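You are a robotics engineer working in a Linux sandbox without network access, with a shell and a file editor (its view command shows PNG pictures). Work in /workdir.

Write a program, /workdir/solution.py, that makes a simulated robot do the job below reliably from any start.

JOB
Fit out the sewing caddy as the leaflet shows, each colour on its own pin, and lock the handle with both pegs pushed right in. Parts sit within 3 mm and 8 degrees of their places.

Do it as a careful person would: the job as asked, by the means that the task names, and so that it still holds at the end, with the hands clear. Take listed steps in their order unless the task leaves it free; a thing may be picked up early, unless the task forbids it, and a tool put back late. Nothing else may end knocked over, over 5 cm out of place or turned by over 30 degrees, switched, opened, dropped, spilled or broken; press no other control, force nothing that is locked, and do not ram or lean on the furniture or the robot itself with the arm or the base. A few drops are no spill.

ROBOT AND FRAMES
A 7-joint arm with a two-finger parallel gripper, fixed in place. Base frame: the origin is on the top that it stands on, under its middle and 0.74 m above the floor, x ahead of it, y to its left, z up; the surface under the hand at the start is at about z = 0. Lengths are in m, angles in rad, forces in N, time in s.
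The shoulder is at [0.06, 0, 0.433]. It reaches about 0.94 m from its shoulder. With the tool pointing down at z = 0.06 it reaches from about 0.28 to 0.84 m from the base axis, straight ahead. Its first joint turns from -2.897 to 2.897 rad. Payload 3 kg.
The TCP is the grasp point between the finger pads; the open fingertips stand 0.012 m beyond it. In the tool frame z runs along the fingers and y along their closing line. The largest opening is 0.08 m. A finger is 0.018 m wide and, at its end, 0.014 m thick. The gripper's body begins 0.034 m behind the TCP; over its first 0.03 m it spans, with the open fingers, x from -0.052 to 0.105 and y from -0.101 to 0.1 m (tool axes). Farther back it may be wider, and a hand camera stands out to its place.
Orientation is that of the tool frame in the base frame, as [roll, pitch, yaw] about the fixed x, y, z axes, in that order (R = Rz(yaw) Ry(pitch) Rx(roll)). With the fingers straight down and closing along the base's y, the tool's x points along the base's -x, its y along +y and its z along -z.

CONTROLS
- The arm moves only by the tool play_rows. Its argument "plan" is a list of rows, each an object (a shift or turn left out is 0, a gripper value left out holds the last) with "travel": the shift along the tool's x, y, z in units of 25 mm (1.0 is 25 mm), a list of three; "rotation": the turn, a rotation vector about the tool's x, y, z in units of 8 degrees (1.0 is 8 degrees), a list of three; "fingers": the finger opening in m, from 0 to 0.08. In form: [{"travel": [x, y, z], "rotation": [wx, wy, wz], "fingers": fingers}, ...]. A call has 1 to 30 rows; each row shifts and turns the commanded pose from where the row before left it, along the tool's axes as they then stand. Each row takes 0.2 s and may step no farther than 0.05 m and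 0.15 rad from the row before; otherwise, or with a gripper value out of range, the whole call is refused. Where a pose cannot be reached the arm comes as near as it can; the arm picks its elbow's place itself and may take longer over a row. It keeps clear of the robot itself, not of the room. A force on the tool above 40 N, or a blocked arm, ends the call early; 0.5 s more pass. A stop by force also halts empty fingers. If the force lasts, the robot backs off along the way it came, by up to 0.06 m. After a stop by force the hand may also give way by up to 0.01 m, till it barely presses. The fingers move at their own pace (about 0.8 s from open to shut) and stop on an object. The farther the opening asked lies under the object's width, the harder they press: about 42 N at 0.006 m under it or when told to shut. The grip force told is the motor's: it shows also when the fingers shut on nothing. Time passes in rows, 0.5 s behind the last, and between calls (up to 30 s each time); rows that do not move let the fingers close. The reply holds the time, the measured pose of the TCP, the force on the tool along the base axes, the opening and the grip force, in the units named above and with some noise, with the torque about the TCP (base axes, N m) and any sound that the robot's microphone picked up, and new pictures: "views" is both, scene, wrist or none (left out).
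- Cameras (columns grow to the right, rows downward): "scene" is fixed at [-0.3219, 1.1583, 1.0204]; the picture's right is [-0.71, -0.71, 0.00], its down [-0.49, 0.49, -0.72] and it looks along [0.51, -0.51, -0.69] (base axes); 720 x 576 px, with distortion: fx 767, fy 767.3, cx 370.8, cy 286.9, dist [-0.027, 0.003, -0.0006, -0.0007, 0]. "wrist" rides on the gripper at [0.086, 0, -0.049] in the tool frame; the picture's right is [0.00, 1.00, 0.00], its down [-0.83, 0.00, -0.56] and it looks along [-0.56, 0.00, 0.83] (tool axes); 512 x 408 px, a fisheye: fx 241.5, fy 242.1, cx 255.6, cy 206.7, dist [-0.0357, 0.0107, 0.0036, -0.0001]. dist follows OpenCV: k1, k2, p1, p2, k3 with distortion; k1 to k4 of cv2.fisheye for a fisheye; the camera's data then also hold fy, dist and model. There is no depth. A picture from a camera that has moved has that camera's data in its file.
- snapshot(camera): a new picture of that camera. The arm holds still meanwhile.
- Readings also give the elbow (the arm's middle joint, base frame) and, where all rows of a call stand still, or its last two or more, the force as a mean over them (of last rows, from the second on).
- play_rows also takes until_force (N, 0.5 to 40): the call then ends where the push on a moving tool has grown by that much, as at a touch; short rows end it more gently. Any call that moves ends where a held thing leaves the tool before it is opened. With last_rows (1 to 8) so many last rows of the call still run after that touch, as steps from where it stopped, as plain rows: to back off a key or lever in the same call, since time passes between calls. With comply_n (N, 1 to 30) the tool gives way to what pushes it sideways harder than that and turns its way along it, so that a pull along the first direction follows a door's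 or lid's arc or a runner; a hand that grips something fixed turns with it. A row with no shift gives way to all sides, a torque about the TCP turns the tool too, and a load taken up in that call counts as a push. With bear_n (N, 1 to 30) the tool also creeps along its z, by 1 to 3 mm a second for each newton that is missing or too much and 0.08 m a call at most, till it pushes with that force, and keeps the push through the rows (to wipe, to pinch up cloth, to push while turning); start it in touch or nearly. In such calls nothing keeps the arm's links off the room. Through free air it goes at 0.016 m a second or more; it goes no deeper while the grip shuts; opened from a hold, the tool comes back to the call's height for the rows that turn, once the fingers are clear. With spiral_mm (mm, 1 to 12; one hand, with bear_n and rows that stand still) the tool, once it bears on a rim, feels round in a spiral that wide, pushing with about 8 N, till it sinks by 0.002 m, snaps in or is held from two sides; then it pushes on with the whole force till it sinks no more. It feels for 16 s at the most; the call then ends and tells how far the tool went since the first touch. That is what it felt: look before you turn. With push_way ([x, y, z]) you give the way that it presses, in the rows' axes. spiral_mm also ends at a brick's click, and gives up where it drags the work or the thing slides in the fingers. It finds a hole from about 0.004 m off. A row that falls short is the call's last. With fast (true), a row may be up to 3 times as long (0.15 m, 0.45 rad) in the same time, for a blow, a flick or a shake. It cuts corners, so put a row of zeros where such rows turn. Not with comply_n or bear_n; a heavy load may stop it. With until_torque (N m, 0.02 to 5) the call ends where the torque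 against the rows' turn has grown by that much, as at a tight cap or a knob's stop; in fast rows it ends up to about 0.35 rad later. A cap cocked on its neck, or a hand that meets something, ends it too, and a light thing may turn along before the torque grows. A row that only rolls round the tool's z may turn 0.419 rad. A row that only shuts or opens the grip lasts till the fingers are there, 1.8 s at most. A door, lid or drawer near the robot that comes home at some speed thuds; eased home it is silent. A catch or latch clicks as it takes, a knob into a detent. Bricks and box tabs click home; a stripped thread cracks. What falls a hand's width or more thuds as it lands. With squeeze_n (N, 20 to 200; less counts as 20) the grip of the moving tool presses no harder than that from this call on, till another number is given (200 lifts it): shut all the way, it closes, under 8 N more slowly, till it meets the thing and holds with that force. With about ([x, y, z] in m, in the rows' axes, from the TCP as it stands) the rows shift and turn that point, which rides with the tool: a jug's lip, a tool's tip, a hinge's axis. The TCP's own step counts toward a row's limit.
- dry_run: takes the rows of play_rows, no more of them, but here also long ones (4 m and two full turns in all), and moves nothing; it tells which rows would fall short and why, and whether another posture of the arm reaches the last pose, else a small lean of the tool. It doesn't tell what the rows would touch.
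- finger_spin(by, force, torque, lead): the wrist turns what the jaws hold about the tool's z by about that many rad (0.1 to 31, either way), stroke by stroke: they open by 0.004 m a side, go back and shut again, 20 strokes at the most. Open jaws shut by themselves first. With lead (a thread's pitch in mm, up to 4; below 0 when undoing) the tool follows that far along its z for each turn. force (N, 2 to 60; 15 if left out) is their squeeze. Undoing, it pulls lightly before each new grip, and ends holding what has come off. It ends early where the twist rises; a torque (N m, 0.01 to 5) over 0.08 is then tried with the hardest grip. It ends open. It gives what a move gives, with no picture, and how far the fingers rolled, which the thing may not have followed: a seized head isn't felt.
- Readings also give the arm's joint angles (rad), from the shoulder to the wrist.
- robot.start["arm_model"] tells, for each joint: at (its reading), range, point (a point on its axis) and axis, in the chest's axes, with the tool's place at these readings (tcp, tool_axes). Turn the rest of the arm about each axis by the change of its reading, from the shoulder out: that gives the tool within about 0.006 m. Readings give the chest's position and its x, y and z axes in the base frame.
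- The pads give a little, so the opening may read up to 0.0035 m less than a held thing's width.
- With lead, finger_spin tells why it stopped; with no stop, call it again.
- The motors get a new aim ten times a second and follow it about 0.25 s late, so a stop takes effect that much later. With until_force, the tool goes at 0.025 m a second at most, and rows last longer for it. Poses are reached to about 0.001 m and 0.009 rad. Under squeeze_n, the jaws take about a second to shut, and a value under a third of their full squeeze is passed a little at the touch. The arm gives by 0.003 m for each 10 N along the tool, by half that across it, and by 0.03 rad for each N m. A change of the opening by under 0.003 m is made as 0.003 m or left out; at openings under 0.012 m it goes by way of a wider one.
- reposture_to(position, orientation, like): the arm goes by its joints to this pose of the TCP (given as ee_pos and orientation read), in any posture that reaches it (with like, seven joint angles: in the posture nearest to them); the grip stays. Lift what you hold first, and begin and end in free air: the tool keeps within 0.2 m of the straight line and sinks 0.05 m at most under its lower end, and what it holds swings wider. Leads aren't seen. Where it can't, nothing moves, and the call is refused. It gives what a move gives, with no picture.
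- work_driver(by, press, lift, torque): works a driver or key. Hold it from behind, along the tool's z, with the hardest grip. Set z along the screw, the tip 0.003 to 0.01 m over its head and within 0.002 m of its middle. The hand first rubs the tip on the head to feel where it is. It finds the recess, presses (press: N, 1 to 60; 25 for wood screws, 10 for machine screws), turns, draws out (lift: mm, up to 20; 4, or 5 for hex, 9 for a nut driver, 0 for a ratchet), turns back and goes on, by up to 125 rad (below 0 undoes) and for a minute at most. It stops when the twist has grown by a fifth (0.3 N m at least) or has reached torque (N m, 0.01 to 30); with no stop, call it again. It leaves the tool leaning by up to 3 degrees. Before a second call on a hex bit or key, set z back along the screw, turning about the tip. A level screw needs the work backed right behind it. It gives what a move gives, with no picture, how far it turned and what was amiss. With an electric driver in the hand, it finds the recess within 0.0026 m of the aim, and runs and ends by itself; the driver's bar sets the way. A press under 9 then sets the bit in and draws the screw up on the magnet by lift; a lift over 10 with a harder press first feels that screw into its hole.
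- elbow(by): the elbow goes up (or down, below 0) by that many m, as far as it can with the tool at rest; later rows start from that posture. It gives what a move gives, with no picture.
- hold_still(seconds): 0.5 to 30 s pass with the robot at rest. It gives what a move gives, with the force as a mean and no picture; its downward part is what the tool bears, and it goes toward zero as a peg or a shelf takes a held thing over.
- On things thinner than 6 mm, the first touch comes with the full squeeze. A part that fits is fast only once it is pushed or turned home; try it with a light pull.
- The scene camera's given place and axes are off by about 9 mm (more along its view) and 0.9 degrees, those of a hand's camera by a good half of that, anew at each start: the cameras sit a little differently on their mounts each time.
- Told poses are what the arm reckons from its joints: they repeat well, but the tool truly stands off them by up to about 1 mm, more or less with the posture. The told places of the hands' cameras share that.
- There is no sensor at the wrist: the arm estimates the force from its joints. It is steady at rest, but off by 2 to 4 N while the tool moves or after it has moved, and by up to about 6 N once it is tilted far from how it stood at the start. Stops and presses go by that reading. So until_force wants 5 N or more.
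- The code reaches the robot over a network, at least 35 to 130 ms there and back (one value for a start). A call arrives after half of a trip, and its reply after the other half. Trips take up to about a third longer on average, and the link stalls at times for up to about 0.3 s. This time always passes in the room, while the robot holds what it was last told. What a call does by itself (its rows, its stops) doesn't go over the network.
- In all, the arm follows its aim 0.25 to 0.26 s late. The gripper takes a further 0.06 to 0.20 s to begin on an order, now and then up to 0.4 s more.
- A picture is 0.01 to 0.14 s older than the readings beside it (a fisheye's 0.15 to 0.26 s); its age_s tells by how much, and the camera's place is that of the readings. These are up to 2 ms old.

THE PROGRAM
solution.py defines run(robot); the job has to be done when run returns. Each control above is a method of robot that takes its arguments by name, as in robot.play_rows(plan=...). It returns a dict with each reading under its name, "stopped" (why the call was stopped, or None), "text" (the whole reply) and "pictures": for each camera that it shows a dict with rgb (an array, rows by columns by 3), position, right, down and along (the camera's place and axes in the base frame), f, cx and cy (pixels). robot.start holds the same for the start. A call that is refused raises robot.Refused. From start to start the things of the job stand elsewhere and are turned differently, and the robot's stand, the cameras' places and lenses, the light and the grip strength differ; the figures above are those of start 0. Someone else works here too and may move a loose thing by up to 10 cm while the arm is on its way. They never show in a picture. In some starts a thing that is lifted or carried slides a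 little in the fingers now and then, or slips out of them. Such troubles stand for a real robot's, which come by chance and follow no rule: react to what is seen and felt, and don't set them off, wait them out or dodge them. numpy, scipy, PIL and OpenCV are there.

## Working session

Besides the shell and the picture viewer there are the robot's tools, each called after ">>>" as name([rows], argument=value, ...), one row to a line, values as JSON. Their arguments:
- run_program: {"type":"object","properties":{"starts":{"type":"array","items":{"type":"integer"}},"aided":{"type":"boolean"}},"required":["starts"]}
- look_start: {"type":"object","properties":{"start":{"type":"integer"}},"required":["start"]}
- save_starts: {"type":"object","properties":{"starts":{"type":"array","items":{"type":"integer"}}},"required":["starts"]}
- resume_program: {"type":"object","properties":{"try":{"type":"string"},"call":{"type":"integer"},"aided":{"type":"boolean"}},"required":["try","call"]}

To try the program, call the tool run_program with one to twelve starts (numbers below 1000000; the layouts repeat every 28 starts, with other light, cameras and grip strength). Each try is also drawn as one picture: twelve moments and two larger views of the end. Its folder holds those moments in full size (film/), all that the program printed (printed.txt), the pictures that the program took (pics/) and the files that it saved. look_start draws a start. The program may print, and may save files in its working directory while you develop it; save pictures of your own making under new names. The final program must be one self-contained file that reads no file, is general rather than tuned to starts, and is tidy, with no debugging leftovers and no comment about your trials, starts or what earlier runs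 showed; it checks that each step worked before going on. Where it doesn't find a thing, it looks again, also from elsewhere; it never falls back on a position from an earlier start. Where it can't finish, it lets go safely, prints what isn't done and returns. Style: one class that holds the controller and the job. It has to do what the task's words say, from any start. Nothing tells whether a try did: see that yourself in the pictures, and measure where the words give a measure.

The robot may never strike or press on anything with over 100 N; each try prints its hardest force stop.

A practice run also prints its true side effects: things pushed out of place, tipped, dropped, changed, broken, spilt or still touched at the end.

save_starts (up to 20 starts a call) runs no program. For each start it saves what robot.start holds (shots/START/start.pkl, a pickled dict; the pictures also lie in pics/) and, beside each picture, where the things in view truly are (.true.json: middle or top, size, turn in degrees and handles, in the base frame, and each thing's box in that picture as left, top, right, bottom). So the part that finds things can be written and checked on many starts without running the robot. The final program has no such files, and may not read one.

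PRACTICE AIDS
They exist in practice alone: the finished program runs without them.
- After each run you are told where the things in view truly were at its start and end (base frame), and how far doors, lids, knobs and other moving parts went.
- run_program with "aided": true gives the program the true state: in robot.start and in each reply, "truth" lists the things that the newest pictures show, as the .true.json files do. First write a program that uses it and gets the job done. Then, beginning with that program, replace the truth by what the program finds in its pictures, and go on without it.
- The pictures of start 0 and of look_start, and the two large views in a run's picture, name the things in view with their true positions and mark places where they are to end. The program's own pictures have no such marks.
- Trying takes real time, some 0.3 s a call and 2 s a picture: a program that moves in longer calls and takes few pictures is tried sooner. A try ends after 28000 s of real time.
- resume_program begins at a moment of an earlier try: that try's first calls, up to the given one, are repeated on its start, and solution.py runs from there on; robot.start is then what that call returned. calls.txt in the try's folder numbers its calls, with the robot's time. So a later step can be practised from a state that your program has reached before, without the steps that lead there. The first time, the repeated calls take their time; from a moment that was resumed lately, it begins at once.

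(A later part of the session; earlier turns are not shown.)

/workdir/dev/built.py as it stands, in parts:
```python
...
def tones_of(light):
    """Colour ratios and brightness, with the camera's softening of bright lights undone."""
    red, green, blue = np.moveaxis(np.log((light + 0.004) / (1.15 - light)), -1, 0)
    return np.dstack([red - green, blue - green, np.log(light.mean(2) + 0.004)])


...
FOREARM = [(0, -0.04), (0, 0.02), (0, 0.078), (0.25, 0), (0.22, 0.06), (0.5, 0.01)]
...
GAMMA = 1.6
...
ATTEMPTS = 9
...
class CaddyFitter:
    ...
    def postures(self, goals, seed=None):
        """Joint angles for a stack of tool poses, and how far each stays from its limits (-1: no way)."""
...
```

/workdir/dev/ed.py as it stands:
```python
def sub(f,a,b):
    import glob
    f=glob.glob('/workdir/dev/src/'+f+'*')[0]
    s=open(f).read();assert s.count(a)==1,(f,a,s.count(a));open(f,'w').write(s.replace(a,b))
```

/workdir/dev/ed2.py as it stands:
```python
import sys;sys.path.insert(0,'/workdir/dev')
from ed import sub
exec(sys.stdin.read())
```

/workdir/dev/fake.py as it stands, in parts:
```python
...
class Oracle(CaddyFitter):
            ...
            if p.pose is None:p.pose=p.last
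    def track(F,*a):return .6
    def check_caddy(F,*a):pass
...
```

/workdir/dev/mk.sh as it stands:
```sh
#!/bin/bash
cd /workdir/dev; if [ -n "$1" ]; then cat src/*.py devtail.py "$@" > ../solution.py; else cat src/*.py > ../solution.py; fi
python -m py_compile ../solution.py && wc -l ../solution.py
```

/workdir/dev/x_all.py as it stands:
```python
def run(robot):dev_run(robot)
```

```bash
cd /workdir/dev; python ed2.py <<'E'
sub('30_','''            cost[free] += 4 * np.maximum(np.abs(joints[free] - last).max(1) - 0.35, 0)
''','''            strain = np.maximum([np.abs(joints[free] - last).max(1), np.abs(joints[free, 2])], 0.35) - 0.35
            cost[free] += 4 * strain[0] + np.minimum(12 * strain[1], 4)
''')
sub('15_','ATTEMPTS = 9','ATTEMPTS = 12')
E
awk 'length>120{print FILENAME": "FNR": "length}' src/*.py; ./mk.sh x_all.py; cp -r src /tmp/src_ctx11b
(OMP_NUM_THREADS=1 nohup python fake.py "[19,24,18,20,7,12,6,1,14,3,9,13,22,26]" 0 > /tmp/fakeA.txt 2>&1 &) ; sleep 3; (OMP_NUM_THREADS=1 nohup python fake.py "[23,11,25,15,0,2,4,5,8,10,16,17,21,27]" 0 > /tmp/fakeB.txt 2>&1 &)
sleep 560; cut -c1-330 /tmp/fakeA.txt /tmp/fakeB.txt
```

```text
src/30_arm.py: 194: 121
1841 ../solution.py
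19 fitted 0 calls 39 looks 11 t 59 cpu 16 |  |  | File "/workdir/dev/built.py", line 1686, in install /     self.advance(part) /     ~~~~~~~~~~~~^^^^^^ /   File "/workdir/dev/built.py", line 1648, in advance /     self.take(part, plan) /     ~~~~~~~~~^^^^^^^^^^^^ /   File "/workdir/dev/fake.py", line 80, in take /     CaddyFitte
24 fitted 0 calls 39 looks 11 t 59 cpu 16 |  |  | File "/workdir/dev/built.py", line 1686, in install /     self.advance(part) /     ~~~~~~~~~~~~^^^^^^ /   File "/workdir/dev/built.py", line 1648, in advance /     self.take(part, plan) /     ~~~~~~~~~^^^^^^^^^^^^ /   File "/workdir/dev/fake.py", line 80, in take /     CaddyFitte
18 fitted 0 calls 39 looks 11 t 59 cpu 14 |  |  | File "/workdir/dev/built.py", line 1686, in install /     self.advance(part) /     ~~~~~~~~~~~~^^^^^^ /   File "/workdir/dev/built.py", line 1648, in advance /     self.take(part, plan) /     ~~~~~~~~~^^^^^^^^^^^^ /   File "/workdir/dev/fake.py", line 80, in take /     CaddyFitte
20 fitted 0 calls 39 looks 11 t 59 cpu 15 |  |  | File "/workdir/dev/built.py", line 1686, in install /     self.advance(part) /     ~~~~~~~~~~~~^^^^^^ /   File "/workdir/dev/built.py", line 1648, in advance /     self.take(part, plan) /     ~~~~~~~~~^^^^^^^^^^^^ /   File "/workdir/dev/fake.py", line 80, in take /     CaddyFitte
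7 fitted 0 calls 36 looks 10 t 54 cpu 13 | tour 9 |  | File "/workdir/dev/built.py", line 1686, in install /     self.advance(part) /     ~~~~~~~~~~~~^^^^^^ /   File "/workdir/dev/built.py", line 1648, in advance /     self.take(part, plan) /     ~~~~~~~~~^^^^^^^^^^^^ /   File "/workdir/dev/fake.py", line 80, in take /     Caddy
12 fitted 0 calls 39 looks 11 t 59 cpu 14 |  |  | File "/workdir/dev/built.py", line 1686, in install /     self.advance(part) /     ~~~~~~~~~~~~^^^^^^ /   File "/workdir/dev/built.py", line 1648, in advance /     self.take(part, plan) /     ~~~~~~~~~^^^^^^^^^^^^ /   File "/workdir/dev/fake.py", line 80, in take /     CaddyFitte
6 fitted 0 calls 39 looks 11 t 59 cpu 14 |  |  | File "/workdir/dev/built.py", line 1686, in install /     self.advance(part) /     ~~~~~~~~~~~~^^^^^^ /   File "/workdir/dev/built.py", line 1648, in advance /     self.take(part, plan) /     ~~~~~~~~~^^^^^^^^^^^^ /   File "/workdir/dev/fake.py", line 80, in take /     CaddyFitter
1 fitted 0 calls 39 looks 11 t 59 cpu 14 |  |  | File "/workdir/dev/built.py", line 1686, in install /     self.advance(part) /     ~~~~~~~~~~~~^^^^^^ /   File "/workdir/dev/built.py", line 1648, in advance /     self.take(part, plan) /     ~~~~~~~~~^^^^^^^^^^^^ /   File "/workdir/dev/fake.py", line 80, in take /     CaddyFitter
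14 fitted 0 calls 39 looks 11 t 59 cpu 14 |  |  | File "/workdir/dev/built.py", line 1686, in install /     self.advance(part) /     ~~~~~~~~~~~~^^^^^^ /   File "/workdir/dev/built.py", line 1648, in advance /     self.take(part, plan) /     ~~~~~~~~~^^^^^^^^^^^^ /   File "/workdir/dev/fake.py", line 80, in take /     CaddyFitte
3 fitted 0 calls 39 looks 11 t 59 cpu 14 |  |  | File "/workdir/dev/built.py", line 1686, in install /     self.advance(part) /     ~~~~~~~~~~~~^^^^^^ /   File "/workdir/dev/built.py", line 1648, in advance /     self.take(part, plan) /     ~~~~~~~~~^^^^^^^^^^^^ /   File "/workdir/dev/fake.py", line 80, in take /     CaddyFitter
9 fitted 0 calls 39 looks 11 t 59 cpu 15 |  |  | File "/workdir/dev/built.py", line 1686, in install /     self.advance(part) /     ~~~~~~~~~~~~^^^^^^ /   File "/workdir/dev/built.py", line 1648, in advance /     self.take(part, plan) /     ~~~~~~~~~^^^^^^^^^^^^ /   File "/workdir/dev/fake.py", line 80, in take /     CaddyFitter
13 fitted 0 calls 39 looks 11 t 59 cpu 15 |  |  | File "/workdir/dev/built.py", line 1686, in install /     self.advance(part) /     ~~~~~~~~~~~~^^^^^^ /   File "/workdir/dev/built.py", line 1648, in advance /     self.take(part, plan) /     ~~~~~~~~~^^^^^^^^^^^^ /   File "/workdir/dev/fake.py", line 80, in take /     CaddyFitte
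22 fitted 0 calls 39 looks 11 t 59 cpu 15 |  |  | File "/workdir/dev/built.py", line 1686, in install /     self.advance(part) /     ~~~~~~~~~~~~^^^^^^ /   File "/workdir/dev/built.py", line 1648, in advance /     self.take(part, plan) /     ~~~~~~~~~^^^^^^^^^^^^ /   File "/workdir/dev/fake.py", line 80, in take /     CaddyFitte
26 fitted 0 calls 39 looks 11 t 59 cpu 15 |  |  | File "/workdir/dev/built.py", line 1686, in install /     self.advance(part) /     ~~~~~~~~~~~~^^^^^^ /   File "/workdir/dev/built.py", line 1648, in advance /     self.take(part, plan) /     ~~~~~~~~~^^^^^^^^^^^^ /   File "/workdir/dev/fake.py", line 80, in take /     CaddyFitte
23 fitted 0 calls 39 looks 11 t 59 cpu 15 |  |  | File "/workdir/dev/built.py", line 1686, in install /     self.advance(part) /     ~~~~~~~~~~~~^^^^^^ /   File "/workdir/dev/built.py", line 1648, in advance /     self.take(part, plan) /     ~~~~~~~~~^^^^^^^^^^^^ /   File "/workdir/dev/fake.py", line 80, in take /     CaddyFitte
11 fitted 0 calls 39 looks 11 t 59 cpu 15 |  |  | File "/workdir/dev/built.py", line 1686, in install /     self.advance(part) /     ~~~~~~~~~~~~^^^^^^ /   File "/workdir/dev/built.py", line 1648, in advance /     self.take(part, plan) /     ~~~~~~~~~^^^^^^^^^^^^ /   File "/workdir/dev/fake.py", line 80, in take /     CaddyFitte
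25 fitted 0 calls 39 looks 11 t 59 cpu 15 |  |  | File "/workdir/dev/built.py", line 1686, in install /     self.advance(part) /     ~~~~~~~~~~~~^^^^^^ /   File "/workdir/dev/built.py", line 1648, in advance /     self.take(part, plan) /     ~~~~~~~~~^^^^^^^^^^^^ /   File "/workdir/dev/fake.py", line 80, in take /     CaddyFitte
15 fitted 0 calls 39 looks 11 t 59 cpu 13 |  |  | File "/workdir/dev/built.py", line 1686, in install /     self.advance(part) /     ~~~~~~~~~~~~^^^^^^ /   File "/workdir/dev/built.py", line 1648, in advance /     self.take(part, plan) /     ~~~~~~~~~^^^^^^^^^^^^ /   File "/workdir/dev/fake.py", line 80, in take /     CaddyFitte
0 fitted 0 calls 39 looks 11 t 59 cpu 15 |  |  | File "/workdir/dev/built.py", line 1686, in install /     self.advance(part) /     ~~~~~~~~~~~~^^^^^^ /   File "/workdir/dev/built.py", line 1648, in advance /     self.take(part, plan) /     ~~~~~~~~~^^^^^^^^^^^^ /   File "/workdir/dev/fake.py", line 80, in take /     CaddyFitter
2 fitted 0 calls 39 looks 11 t 59 cpu 14 |  |  | File "/workdir/dev/built.py", line 1686, in install /     self.advance(part) /     ~~~~~~~~~~~~^^^^^^ /   File "/workdir/dev/built.py", line 1648, in advance /     self.take(part, plan) /     ~~~~~~~~~^^^^^^^^^^^^ /   File "/workdir/dev/fake.py", line 80, in take /     CaddyFitter
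4 fitted 0 calls 39 looks 11 t 59 cpu 14 |  |  | File "/workdir/dev/built.py", line 1686, in install /     self.advance(part) /     ~~~~~~~~~~~~^^^^^^ /   File "/workdir/dev/built.py", line 1648, in advance /     self.take(part, plan) /     ~~~~~~~~~^^^^^^^^^^^^ /   File "/workdir/dev/fake.py", line 80, in take /     CaddyFitter
5 fitted 0 calls 39 looks 11 t 59 cpu 14 |  |  | File "/workdir/dev/built.py", line 1686, in install /     self.advance(part) /     ~~~~~~~~~~~~^^^^^^ /   File "/workdir/dev/built.py", line 1648, in advance /     self.take(part, plan) /     ~~~~~~~~~^^^^^^^^^^^^ /   File "/workdir/dev/fake.py", line 80, in take /     CaddyFitter
8 fitted 0 calls 40 looks 11 t 59 cpu 13 |  |  | File "/workdir/dev/built.py", line 1686, in install /     self.advance(part) /     ~~~~~~~~~~~~^^^^^^ /   File "/workdir/dev/built.py", line 1648, in advance /     self.take(part, plan) /     ~~~~~~~~~^^^^^^^^^^^^ /   File "/workdir/dev/fake.py", line 80, in take /     CaddyFitter
10 fitted 0 calls 39 looks 11 t 59 cpu 14 |  |  | File "/workdir/dev/built.py", line 1686, in install /     self.advance(part) /     ~~~~~~~~~~~~^^^^^^ /   File "/workdir/dev/built.py", line 1648, in advance /     self.take(part, plan) /     ~~~~~~~~~^^^^^^^^^^^^ /   File "/workdir/dev/fake.py", line 80, in take /     CaddyFitte
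16 fitted 0 calls 39 looks 11 t 59 cpu 15 |  |  | File "/workdir/dev/built.py", line 1686, in install /     self.advance(part) /     ~~~~~~~~~~~~^^^^^^ /   File "/workdir/dev/built.py", line 1648, in advance /     self.take(part, plan) /     ~~~~~~~~~^^^^^^^^^^^^ /   File "/workdir/dev/fake.py", line 80, in take /     CaddyFitte
17 fitted 0 calls 39 looks 11 t 59 cpu 14 |  |  | File "/workdir/dev/built.py", line 1686, in install /     self.advance(part) /     ~~~~~~~~~~~~^^^^^^ /   File "/workdir/dev/built.py", line 1648, in advance /     self.take(part, plan) /     ~~~~~~~~~^^^^^^^^^^^^ /   File "/workdir/dev/fake.py", line 80, in take /     CaddyFitte
21 fitted 0 calls 39 looks 11 t 59 cpu 14 |  |  | File "/workdir/dev/built.py", line 1686, in install /     self.advance(part) /     ~~~~~~~~~~~~^^^^^^ /   File "/workdir/dev/built.py", line 1648, in advance /     self.take(part, plan) /     ~~~~~~~~~^^^^^^^^^^^^ /   File "/workdir/dev/fake.py", line 80, in take /     CaddyFitte
27 fitted 0 calls 39 looks 11 t 59 cpu 14 |  |  | File "/workdir/dev/built.py", line 1686, in install /     self.advance(part) /     ~~~~~~~~~~~~^^^^^^ /   File "/workdir/dev/built.py", line 1648, in advance /     self.take(part, plan) /     ~~~~~~~~~^^^^^^^^^^^^ /   File "/workdir/dev/fake.py", line 80, in take /     CaddyFitte
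```

```bash
cd /workdir/dev; sed -i 's/def track(F,\*a):/def track(F,*a,**k):/' fake.py; python ed2.py <<'E'
sub('30_','"""How far the wrist and the forearm, which bulges to one side, stay from the things, for a stack of postures."""','"""How far wrist and forearm, which bulges to one side, stay from the things, for a stack of postures."""')
E
(OMP_NUM_THREADS=1 nohup python fake.py "[19,24,18,20,7,12,6,1,14,3,9,13,22,26]" 0 > /tmp/fakeA.txt 2>&1 &) ; sleep 3; (OMP_NUM_THREADS=1 nohup python fake.py "[23,11,25,15,0,2,4,5,8,10,16,17,21,27]" 0 > /tmp/fakeB.txt 2>&1 &); sleep 500; cut -c1-400 /tmp/fakeA.txt /tmp/fakeB.txt
```

```text
19 fitted 16 calls 520 looks 112 t 939 cpu 231 | handle 1+2.6(t41)+1.9+e7; DOWN [-60  35] t0; cross divider 1+3.0(t21)+3.7+e0; thimble 1+3.1(t20)+2.9+e10; DOWN [276  33] t22 |  | The caddy is fitted out and its handle locked.
23 fitted 16 calls 598 looks 128 t 1065 cpu 412 | handle 0+1.0(t10)+0.1+e7; DOWN [-20  35] t0; needle case 0+0.3(t0)+0.0+e7; DOWN [260 -25] t0; thimble 1+1.8(t38)+7.6+e17; DOWN [-240  -56] t106; thimble 1+5.8(t40)+0.9+e18; DOWN [-304  -45] t22 |  | The caddy is fitted out and its handle locked.
```

>>> save_starts(starts=[325,326,327,328,329,330,331,332,333,334,335,336,337,338,339,340,341,342,343,344])

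```text
shots/325: start.pkl, pics/000_scene.true.json, pics/000_wrist.true.json
shots/326: start.pkl, pics/000_scene.true.json, pics/000_wrist.true.json
shots/327: start.pkl, pics/000_scene.true.json, pics/000_wrist.true.json
shots/328: start.pkl, pics/000_scene.true.json, pics/000_wrist.true.json
shots/329: start.pkl, pics/000_scene.true.json, pics/000_wrist.true.json
shots/330: start.pkl, pics/000_scene.true.json, pics/000_wrist.true.json
shots/331: start.pkl, pics/000_scene.true.json, pics/000_wrist.true.json
shots/332: start.pkl, pics/000_scene.true.json, pics/000_wrist.true.json
shots/333: start.pkl, pics/000_scene.true.json, pics/000_wrist.true.json
shots/334: start.pkl, pics/000_scene.true.json, pics/000_wrist.true.json
shots/335: start.pkl, pics/000_scene.true.json, pics/000_wrist.true.json
shots/336: start.pkl, pics/000_scene.true.json, pics/000_wrist.true.json
shots/337: start.pkl, pics/000_scene.true.json, pics/000_wrist.true.json
shots/338: start.pkl, pics/000_scene.true.json, pics/000_wrist.true.json
shots/339: start.pkl, pics/000_scene.true.json, pics/000_wrist.true.json
shots/340: start.pkl, pics/000_scene.true.json, pics/000_wrist.true.json
shots/341: start.pkl, pics/000_scene.true.json, pics/000_wrist.true.json
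shots/342: start.pkl, pics/000_scene.true.json, pics/000_wrist.true.json
shots/343: start.pkl, pics/000_scene.true.json, pics/000_wrist.true.json
shots/344: start.pkl, pics/000_scene.true.json, pics/000_wrist.true.json
```

>>> save_starts(starts=[345,346,347,348,349,350,351,352,353,354,355,356,357,358,359,360,361,362,363,364])

```text
shots/345: start.pkl, pics/000_scene.true.json, pics/000_wrist.true.json
shots/346: start.pkl, pics/000_scene.true.json, pics/000_wrist.true.json
shots/347: start.pkl, pics/000_scene.true.json, pics/000_wrist.true.json
shots/348: start.pkl, pics/000_scene.true.json, pics/000_wrist.true.json
shots/349: start.pkl, pics/000_scene.true.json, pics/000_wrist.true.json
shots/350: start.pkl, pics/000_scene.true.json, pics/000_wrist.true.json
shots/351: start.pkl, pics/000_scene.true.json, pics/000_wrist.true.json
shots/352: start.pkl, pics/000_scene.true.json, pics/000_wrist.true.json
shots/353: start.pkl, pics/000_scene.true.json, pics/000_wrist.true.json
shots/354: start.pkl, pics/000_scene.true.json, pics/000_wrist.true.json
shots/355: start.pkl, pics/000_scene.true.json, pics/000_wrist.true.json
shots/356: start.pkl, pics/000_scene.true.json, pics/000_wrist.true.json
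shots/357: start.pkl, pics/000_scene.true.json, pics/000_wrist.true.json
shots/358: start.pkl, pics/000_scene.true.json, pics/000_wrist.true.json
shots/359: start.pkl, pics/000_scene.true.json, pics/000_wrist.true.json
shots/360: start.pkl, pics/000_scene.true.json, pics/000_wrist.true.json
shots/361: start.pkl, pics/000_scene.true.json, pics/000_wrist.true.json
shots/362: start.pkl, pics/000_scene.true.json, pics/000_wrist.true.json
shots/363: start.pkl, pics/000_scene.true.json, pics/000_wrist.true.json
shots/364: start.pkl, pics/000_scene.true.json, pics/000_wrist.true.json
```

>>> save_starts(starts=[365,366,367,368,369,370,371,372,373,374,375,376,377,378,379,380,381,382,383,384])

```text
shots/365: start.pkl, pics/000_scene.true.json, pics/000_wrist.true.json
shots/366: start.pkl, pics/000_scene.true.json, pics/000_wrist.true.json
shots/367: start.pkl, pics/000_scene.true.json, pics/000_wrist.true.json
shots/368: start.pkl, pics/000_scene.true.json, pics/000_wrist.true.json
shots/369: start.pkl, pics/000_scene.true.json, pics/000_wrist.true.json
shots/370: start.pkl, pics/000_scene.true.json, pics/000_wrist.true.json
shots/371: start.pkl, pics/000_scene.true.json, pics/000_wrist.true.json
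shots/372: start.pkl, pics/000_scene.true.json, pics/000_wrist.true.json
shots/373: start.pkl, pics/000_scene.true.json, pics/000_wrist.true.json
shots/374: start.pkl, pics/000_scene.true.json, pics/000_wrist.true.json
shots/375: start.pkl, pics/000_scene.true.json, pics/000_wrist.true.json
shots/376: start.pkl, pics/000_scene.true.json, pics/000_wrist.true.json
shots/377: start.pkl, pics/000_scene.true.json, pics/000_wrist.true.json
shots/378: start.pkl, pics/000_scene.true.json, pics/000_wrist.true.json
shots/379: start.pkl, pics/000_scene.true.json, pics/000_wrist.true.json
shots/380: start.pkl, pics/000_scene.true.json, pics/000_wrist.true.json
shots/381: start.pkl, pics/000_scene.true.json, pics/000_wrist.true.json
shots/382: start.pkl, pics/000_scene.true.json, pics/000_wrist.true.json
shots/383: start.pkl, pics/000_scene.true.json, pics/000_wrist.true.json
shots/384: start.pkl, pics/000_scene.true.json, pics/000_wrist.true.json
```

>>> save_starts(starts=[385,386,387,388,389,390,391,392,393,394,395,396,397,398,399,400,401,402,403,404])

```text
shots/385: start.pkl, pics/000_scene.true.json, pics/000_wrist.true.json
shots/386: start.pkl, pics/000_scene.true.json, pics/000_wrist.true.json
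shots/387: start.pkl, pics/000_scene.true.json, pics/000_wrist.true.json
shots/388: start.pkl, pics/000_scene.true.json, pics/000_wrist.true.json
shots/389: start.pkl, pics/000_scene.true.json, pics/000_wrist.true.json
shots/390: start.pkl, pics/000_scene.true.json, pics/000_wrist.true.json
shots/391: start.pkl, pics/000_scene.true.json, pics/000_wrist.true.json
shots/392: start.pkl, pics/000_scene.true.json, pics/000_wrist.true.json
shots/393: start.pkl, pics/000_scene.true.json, pics/000_wrist.true.json
shots/394: start.pkl, pics/000_scene.true.json, pics/000_wrist.true.json
shots/395: start.pkl, pics/000_scene.true.json, pics/000_wrist.true.json
shots/396: start.pkl, pics/000_scene.true.json, pics/000_wrist.true.json
shots/397: start.pkl, pics/000_scene.true.json, pics/000_wrist.true.json
shots/398: start.pkl, pics/000_scene.true.json, pics/000_wrist.true.json
shots/399: start.pkl, pics/000_scene.true.json, pics/000_wrist.true.json
shots/400: start.pkl, pics/000_scene.true.json, pics/000_wrist.true.json
shots/401: start.pkl, pics/000_scene.true.json, pics/000_wrist.true.json
shots/402: start.pkl, pics/000_scene.true.json, pics/000_wrist.true.json
shots/403: start.pkl, pics/000_scene.true.json, pics/000_wrist.true.json
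shots/404: start.pkl, pics/000_scene.true.json, pics/000_wrist.true.json
```

```bash
cd /workdir/dev; cat > t118.py <<'E'
from lib import *
R={};ran=set()
for f in sorted(glob.glob('/workdir/runs/*/pics/000_wrist.png'))+sorted(glob.glob('/workdir/shots/*/pics/000_wrist.png')):
    n=int(f.split('/')[3].split('start')[-1])
    if '/runs/' in f:ran.add(n)
    im=cv2.imread(f)
    if im is None:continue
    im=im[:,:,::-1].astype(np.float32);body=im[365:400,200:310];m=body.mean((0,1))
    noise=(body-cv2.GaussianBlur(body,(0,0),2))[4:-4,4:-4].std()
    light=cv2.GaussianBlur((im/255)**GAMMA,(0,0),.6);t=tones_of(light);Y,X=np.mgrid[:408,:512];ok=(np.hypot(X-256,Y-204)<220)&(Y<300)
    g=cv2.GaussianBlur(im.mean(2),(0,0),.5);g2=cv2.GaussianBlur(g,(0,0),2);gr=lambda g:np.percentile(np.hypot(*np.gradient(g))[ok],99)
    tt=t[ok];warm=tt[(tt[:,0]-tt[:,1]>1)&(tt[:,2]>-1.8)];tb=t[365:400,200:310].mean((0,1))
    R[n]=[m.mean(),np.log(m[0]/m[1]),np.log(m[2]/m[1]),noise,gr(g)/gr(g2),np.percentile(im.max(2)[ok],97),np.median(im.mean(2)[ok]),np.median(warm[:,0]-warm[:,1])-(tb[0]-tb[1]) if len(warm) else 1.5]
N=np.array(sorted(R));A=np.array([R[n] for n in N]);isr=np.isin(N,list(ran));print(len(N),isr.sum())
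for k,nm in enumerate('body r/g b/g noise sharp p97 median sat'.split()):
    o=np.argsort(A[:,k]);s=lambda I:' '.join('%d%s:%.2f'%(N[i],'*'*isr[i],A[i,k]) for i in I);print(nm,'| med %.2f |'%np.median(A[:,k]),s(o[:6]),'|',s(o[::-1][:6]))
E
OMP_NUM_THREADS=1 python t118.py
```

```text
164 8Traceback (most recent call last):
  File "/workdir/dev/t118.py", line 16, in <module>
    o=np.argsort(A[:,k]);s=lambda I:' '.join('%d%s:%.2f'%(N[i],'*'*isr[i],A[i,k]) for i in I);print(nm,'| med %.2f |'%np.median(A[:,k]),s(o[:6]),'|',s(o[::-1][:6]))
                                                                                                                                        ~^^^^^^^
  File "/workdir/dev/t118.py", line 16, in <lambda>
    o=np.argsort(A[:,k]);s=lambda I:' '.join('%d%s:%.2f'%(N[i],'*'*isr[i],A[i,k]) for i in I);print(nm,'| med %.2f |'%np.median(A[:,k]),s(o[:6]),'|',s(o[::-1][:6]))
                                    ~~~~~~~~^^^^^^^^^^^^^^^^^^^^^^^^^^^^^^^^^^^^^^^^^^^^^^^^^
  File "/workdir/dev/t118.py", line 16, in <genexpr>
    o=np.argsort(A[:,k]);s=lambda I:' '.join('%d%s:%.2f'%(N[i],'*'*isr[i],A[i,k]) for i in I);print(nm,'| med %.2f |'%np.median(A[:,k]),s(o[:6]),'|',s(o[::-1][:6]))
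                                                               ~~~^~~~~~~
TypeError: can't multiply sequence by non-int of type 'numpy.bool'
```

```bash
cd /workdir/dev; cut -c1-300 /tmp/fakeA.txt; echo ----; cut -c1-300 /tmp/fakeB.txt; ps aux | grep fake.py | head
```

```text
19 fitted 16 calls 520 looks 112 t 939 cpu 231 | handle 1+2.6(t41)+1.9+e7; DOWN [-60  35] t0; cross divider 1+3.0(t21)+3.7+e0; thimble 1+3.1(t20)+2.9+e10; DOWN [276  33] t22 |  | The caddy is fitted out and its handle locked.
24 fitted 16 calls 594 looks 128 t 1060 cpu 355 | handle 1+2.6(t41)+1.9+e7; DOWN [-20  35] t0; blue reel 1+3.6(t15)+2.3+e12; DOWN [-160 -231] t90; blue reel 1+6.5(t60)+5.4+e0; peg 2+1.3(t18)+1.8+e7; DOWN [317 -55] t90; peg 2+1.0(t18)+1.8+e7; DOWN [317 -55] t90 | {'peg take:load/peg': -4.9} | The cad
18 fitted 16 calls 519 looks 112 t 934 cpu 231 | handle 0+1.0(t10)+0.1+e7; DOWN [ 0 35] t0; peg 3+2.7(t2)+0.6+e7; DOWN [163 -95] t90 |  | The caddy is fitted out and its handle locked.
20 fitted 16 calls 550 looks 118 t 995 cpu 276 | handle 0+1.1(t10)+0.1+e7; DOWN [ 0 35] t0; thimble 1+6.5(t40)+0.9+e10; DOWN [-284 -147] t22; peg 7+3.3(t2)+0.1+e7; DOWN [270 -48] t90 |  | The caddy is fitted out and its handle locked.
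----
23 fitted 16 calls 598 looks 128 t 1065 cpu 412 | handle 0+1.0(t10)+0.1+e7; DOWN [-20  35] t0; needle case 0+0.3(t0)+0.0+e7; DOWN [260 -25] t0; thimble 1+1.8(t38)+7.6+e17; DOWN [-240  -56] t106; thimble 1+5.8(t40)+0.9+e18; DOWN [-304  -45] t22 |  | The caddy is fitted out and its handle locked.
11 fitted 16 calls 520 looks 112 t 935 cpu 253 | handle 1+2.6(t41)+1.9+e7; DOWN [-60  35] t0; cross divider 1+3.0(t21)+4.6+e0; thimble 1+2.2(t17)+2.9+e12; DOWN [ 284 -167] t22; peg 2+5.2(t10)+3.2+e0 |  | The caddy is fitted out and its handle locked.
25 fitted 16 calls 530 looks 116 t 953 cpu 233 | handle 0+1.1(t10)+0.1+e7; DOWN [-20  35] t0; peg 2+2.2(t10)+0.4+e7; DOWN [183 -75] t90 |  | The caddy is fitted out and its handle locked.
agent     5512  0.0  0.0   4320  2684 ?        S    23:05   0:00 grep fake.py
```

```bash
cd /workdir/dev; cat t118.py; echo ------; cat t111.py; cat mk.sh; wc -l src/*.py
```

```text
from lib import *
R={};ran=set()
for f in sorted(glob.glob('/workdir/runs/*/pics/000_wrist.png'))+sorted(glob.glob('/workdir/shots/*/pics/000_wrist.png')):
    n=int(f.split('/')[3].split('start')[-1])
    if '/runs/' in f:ran.add(n)
    im=cv2.imread(f)
    if im is None:continue
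    im=im[:,:,::-1].astype(np.float32);body=im[365:400,200:310];m=body.mean((0,1))
    noise=(body-cv2.GaussianBlur(body,(0,0),2))[4:-4,4:-4].std()
    light=cv2.GaussianBlur((im/255)**GAMMA,(0,0),.6);t=tones_of(light);Y,X=np.mgrid[:408,:512];ok=(np.hypot(X-256,Y-204)<220)&(Y<300)
    g=cv2.GaussianBlur(im.mean(2),(0,0),.5);g2=cv2.GaussianBlur(g,(0,0),2);gr=lambda g:np.percentile(np.hypot(*np.gradient(g))[ok],99)
    tt=t[ok];warm=tt[(tt[:,0]-tt[:,1]>1)&(tt[:,2]>-1.8)];tb=t[365:400,200:310].mean((0,1))
    R[n]=[m.mean(),np.log(m[0]/m[1]),np.log(m[2]/m[1]),noise,gr(g)/gr(g2),np.percentile(im.max(2)[ok],97),np.median(im.mean(2)[ok]),np.median(warm[:,0]-warm[:,1])-(tb[0]-tb[1]) if len(warm) else 1.5]
N=np.array(sorted(R));A=np.array([R[n] for n in N]);isr=np.isin(N,list(ran));print(len(N),isr.sum())
for k,nm in enumerate('body r/g b/g noise sharp p97 median sat'.split()):
    o=np.argsort(A[:,k]);s=lambda I:' '.join('%d%s:%.2f'%(N[i],'*'*isr[i],A[i,k]) for i in I);print(nm,'| med %.2f |'%np.median(A[:,k]),s(o[:6]),'|',s(o[::-1][:6]))
------
from lib import *
def scenes():
    out={}
    for f in sorted(glob.glob('/workdir/runs/*/pics/000_scene.png'))+sorted(glob.glob('/workdir/shots/*/pics/000_scene.png')):
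        if os.path.exists(f[:-3]+'json'):out.setdefault(int(f.split('/')[3].split('start')[-1]),f)
    return out
def picture(f):
    p={k:np.array(v) if isinstance(v,list) else v for k,v in json.load(open(f[:-3]+'json')).items()};p['rgb']=cv2.imread(f)[:,:,::-1];return p
if __name__=='__main__':
    F,_,_=shot(0);F.tool=shift(0,0,1.5);R=[]
    cands=[COLOURS['paper'],(0.45,-0.5,0.8,0.25,0.22,0.7),(0.45,-0.48,0.9,0.25,0.18,0.6),(0.45,-0.48,0.9,0.3,0.2,0.5)]
    for n,f in sorted(scenes().items()):
        F.tints.clear();v=F.view_of(picture(f),False);COLOURS['paper']=cands[0];F.find_mat([v]);M=F.mat.pose
        yaw=-90 if n%28 in (0,3,4,7,9,11,12,13,16,19,24) else 180
        if gap(M,turn('z',yaw*DEG))[1]>1:M=M@HALF_TURNS[1]
        row=[n,F.agreement(F.mat,[v],by_edges=0)[0]]
        for c in cands:
            COLOURS['paper']=c
            for h in HALF_TURNS:F.set_mat(M@h);row.append(F.agreement(F.leaflet,[v],by_edges=0)[0])
        F.set_mat(M);P=apply(F.leaflet.pose,[(x,0,z) for x in np.linspace(-.2,.2,30) for z in np.linspace(.01,.28,30)]);t=sample(v.tones,project(v.lens,F.camera(v),P));t=t[t[:,2]>np.median(t[:,2])]
        R.append(row+list(np.median(t,0))+[np.median(sample(v.light,project(v.lens,F.camera(v),P))[:,0])])
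    R=np.array(R);np.save('/tmp/r111.npy',R);print(len(R));print(R[np.argsort(R[:,2])[:12]]);print(R[np.argsort(R[:,1])[:3]])
    for k in range(len(cands)):a,b=R[:,2+2*k],R[:,3+2*k];print(cands[k],'right min %.2f med %.2f wrong max %.2f med %.2f least ratio %.2f'%(a.min(),np.median(a),b.max(),np.median(b),(a/(b+1e-9)).min()))
    print(np.percentile(R[:,-4:],[0,5,50,95,100],axis=0))
#!/bin/bash
cd /workdir/dev; if [ -n "$1" ]; then cat src/*.py devtail.py "$@" > ../solution.py; else cat src/*.py > ../solution.py; fi
python -m py_compile ../solution.py && wc -l ../solution.py
   27 src/00_head.py
  261 src/10_geometry.py
   48 src/12_colour.py
   56 src/15_consts.py
  191 src/20_models.py
  226 src/30_arm.py
  108 src/40_fit.py
  288 src/42_find.py
   96 src/45_look.py
  166 src/50_plan.py
  153 src/60_hand.py
  115 src/70_job.py
 1735 total
```

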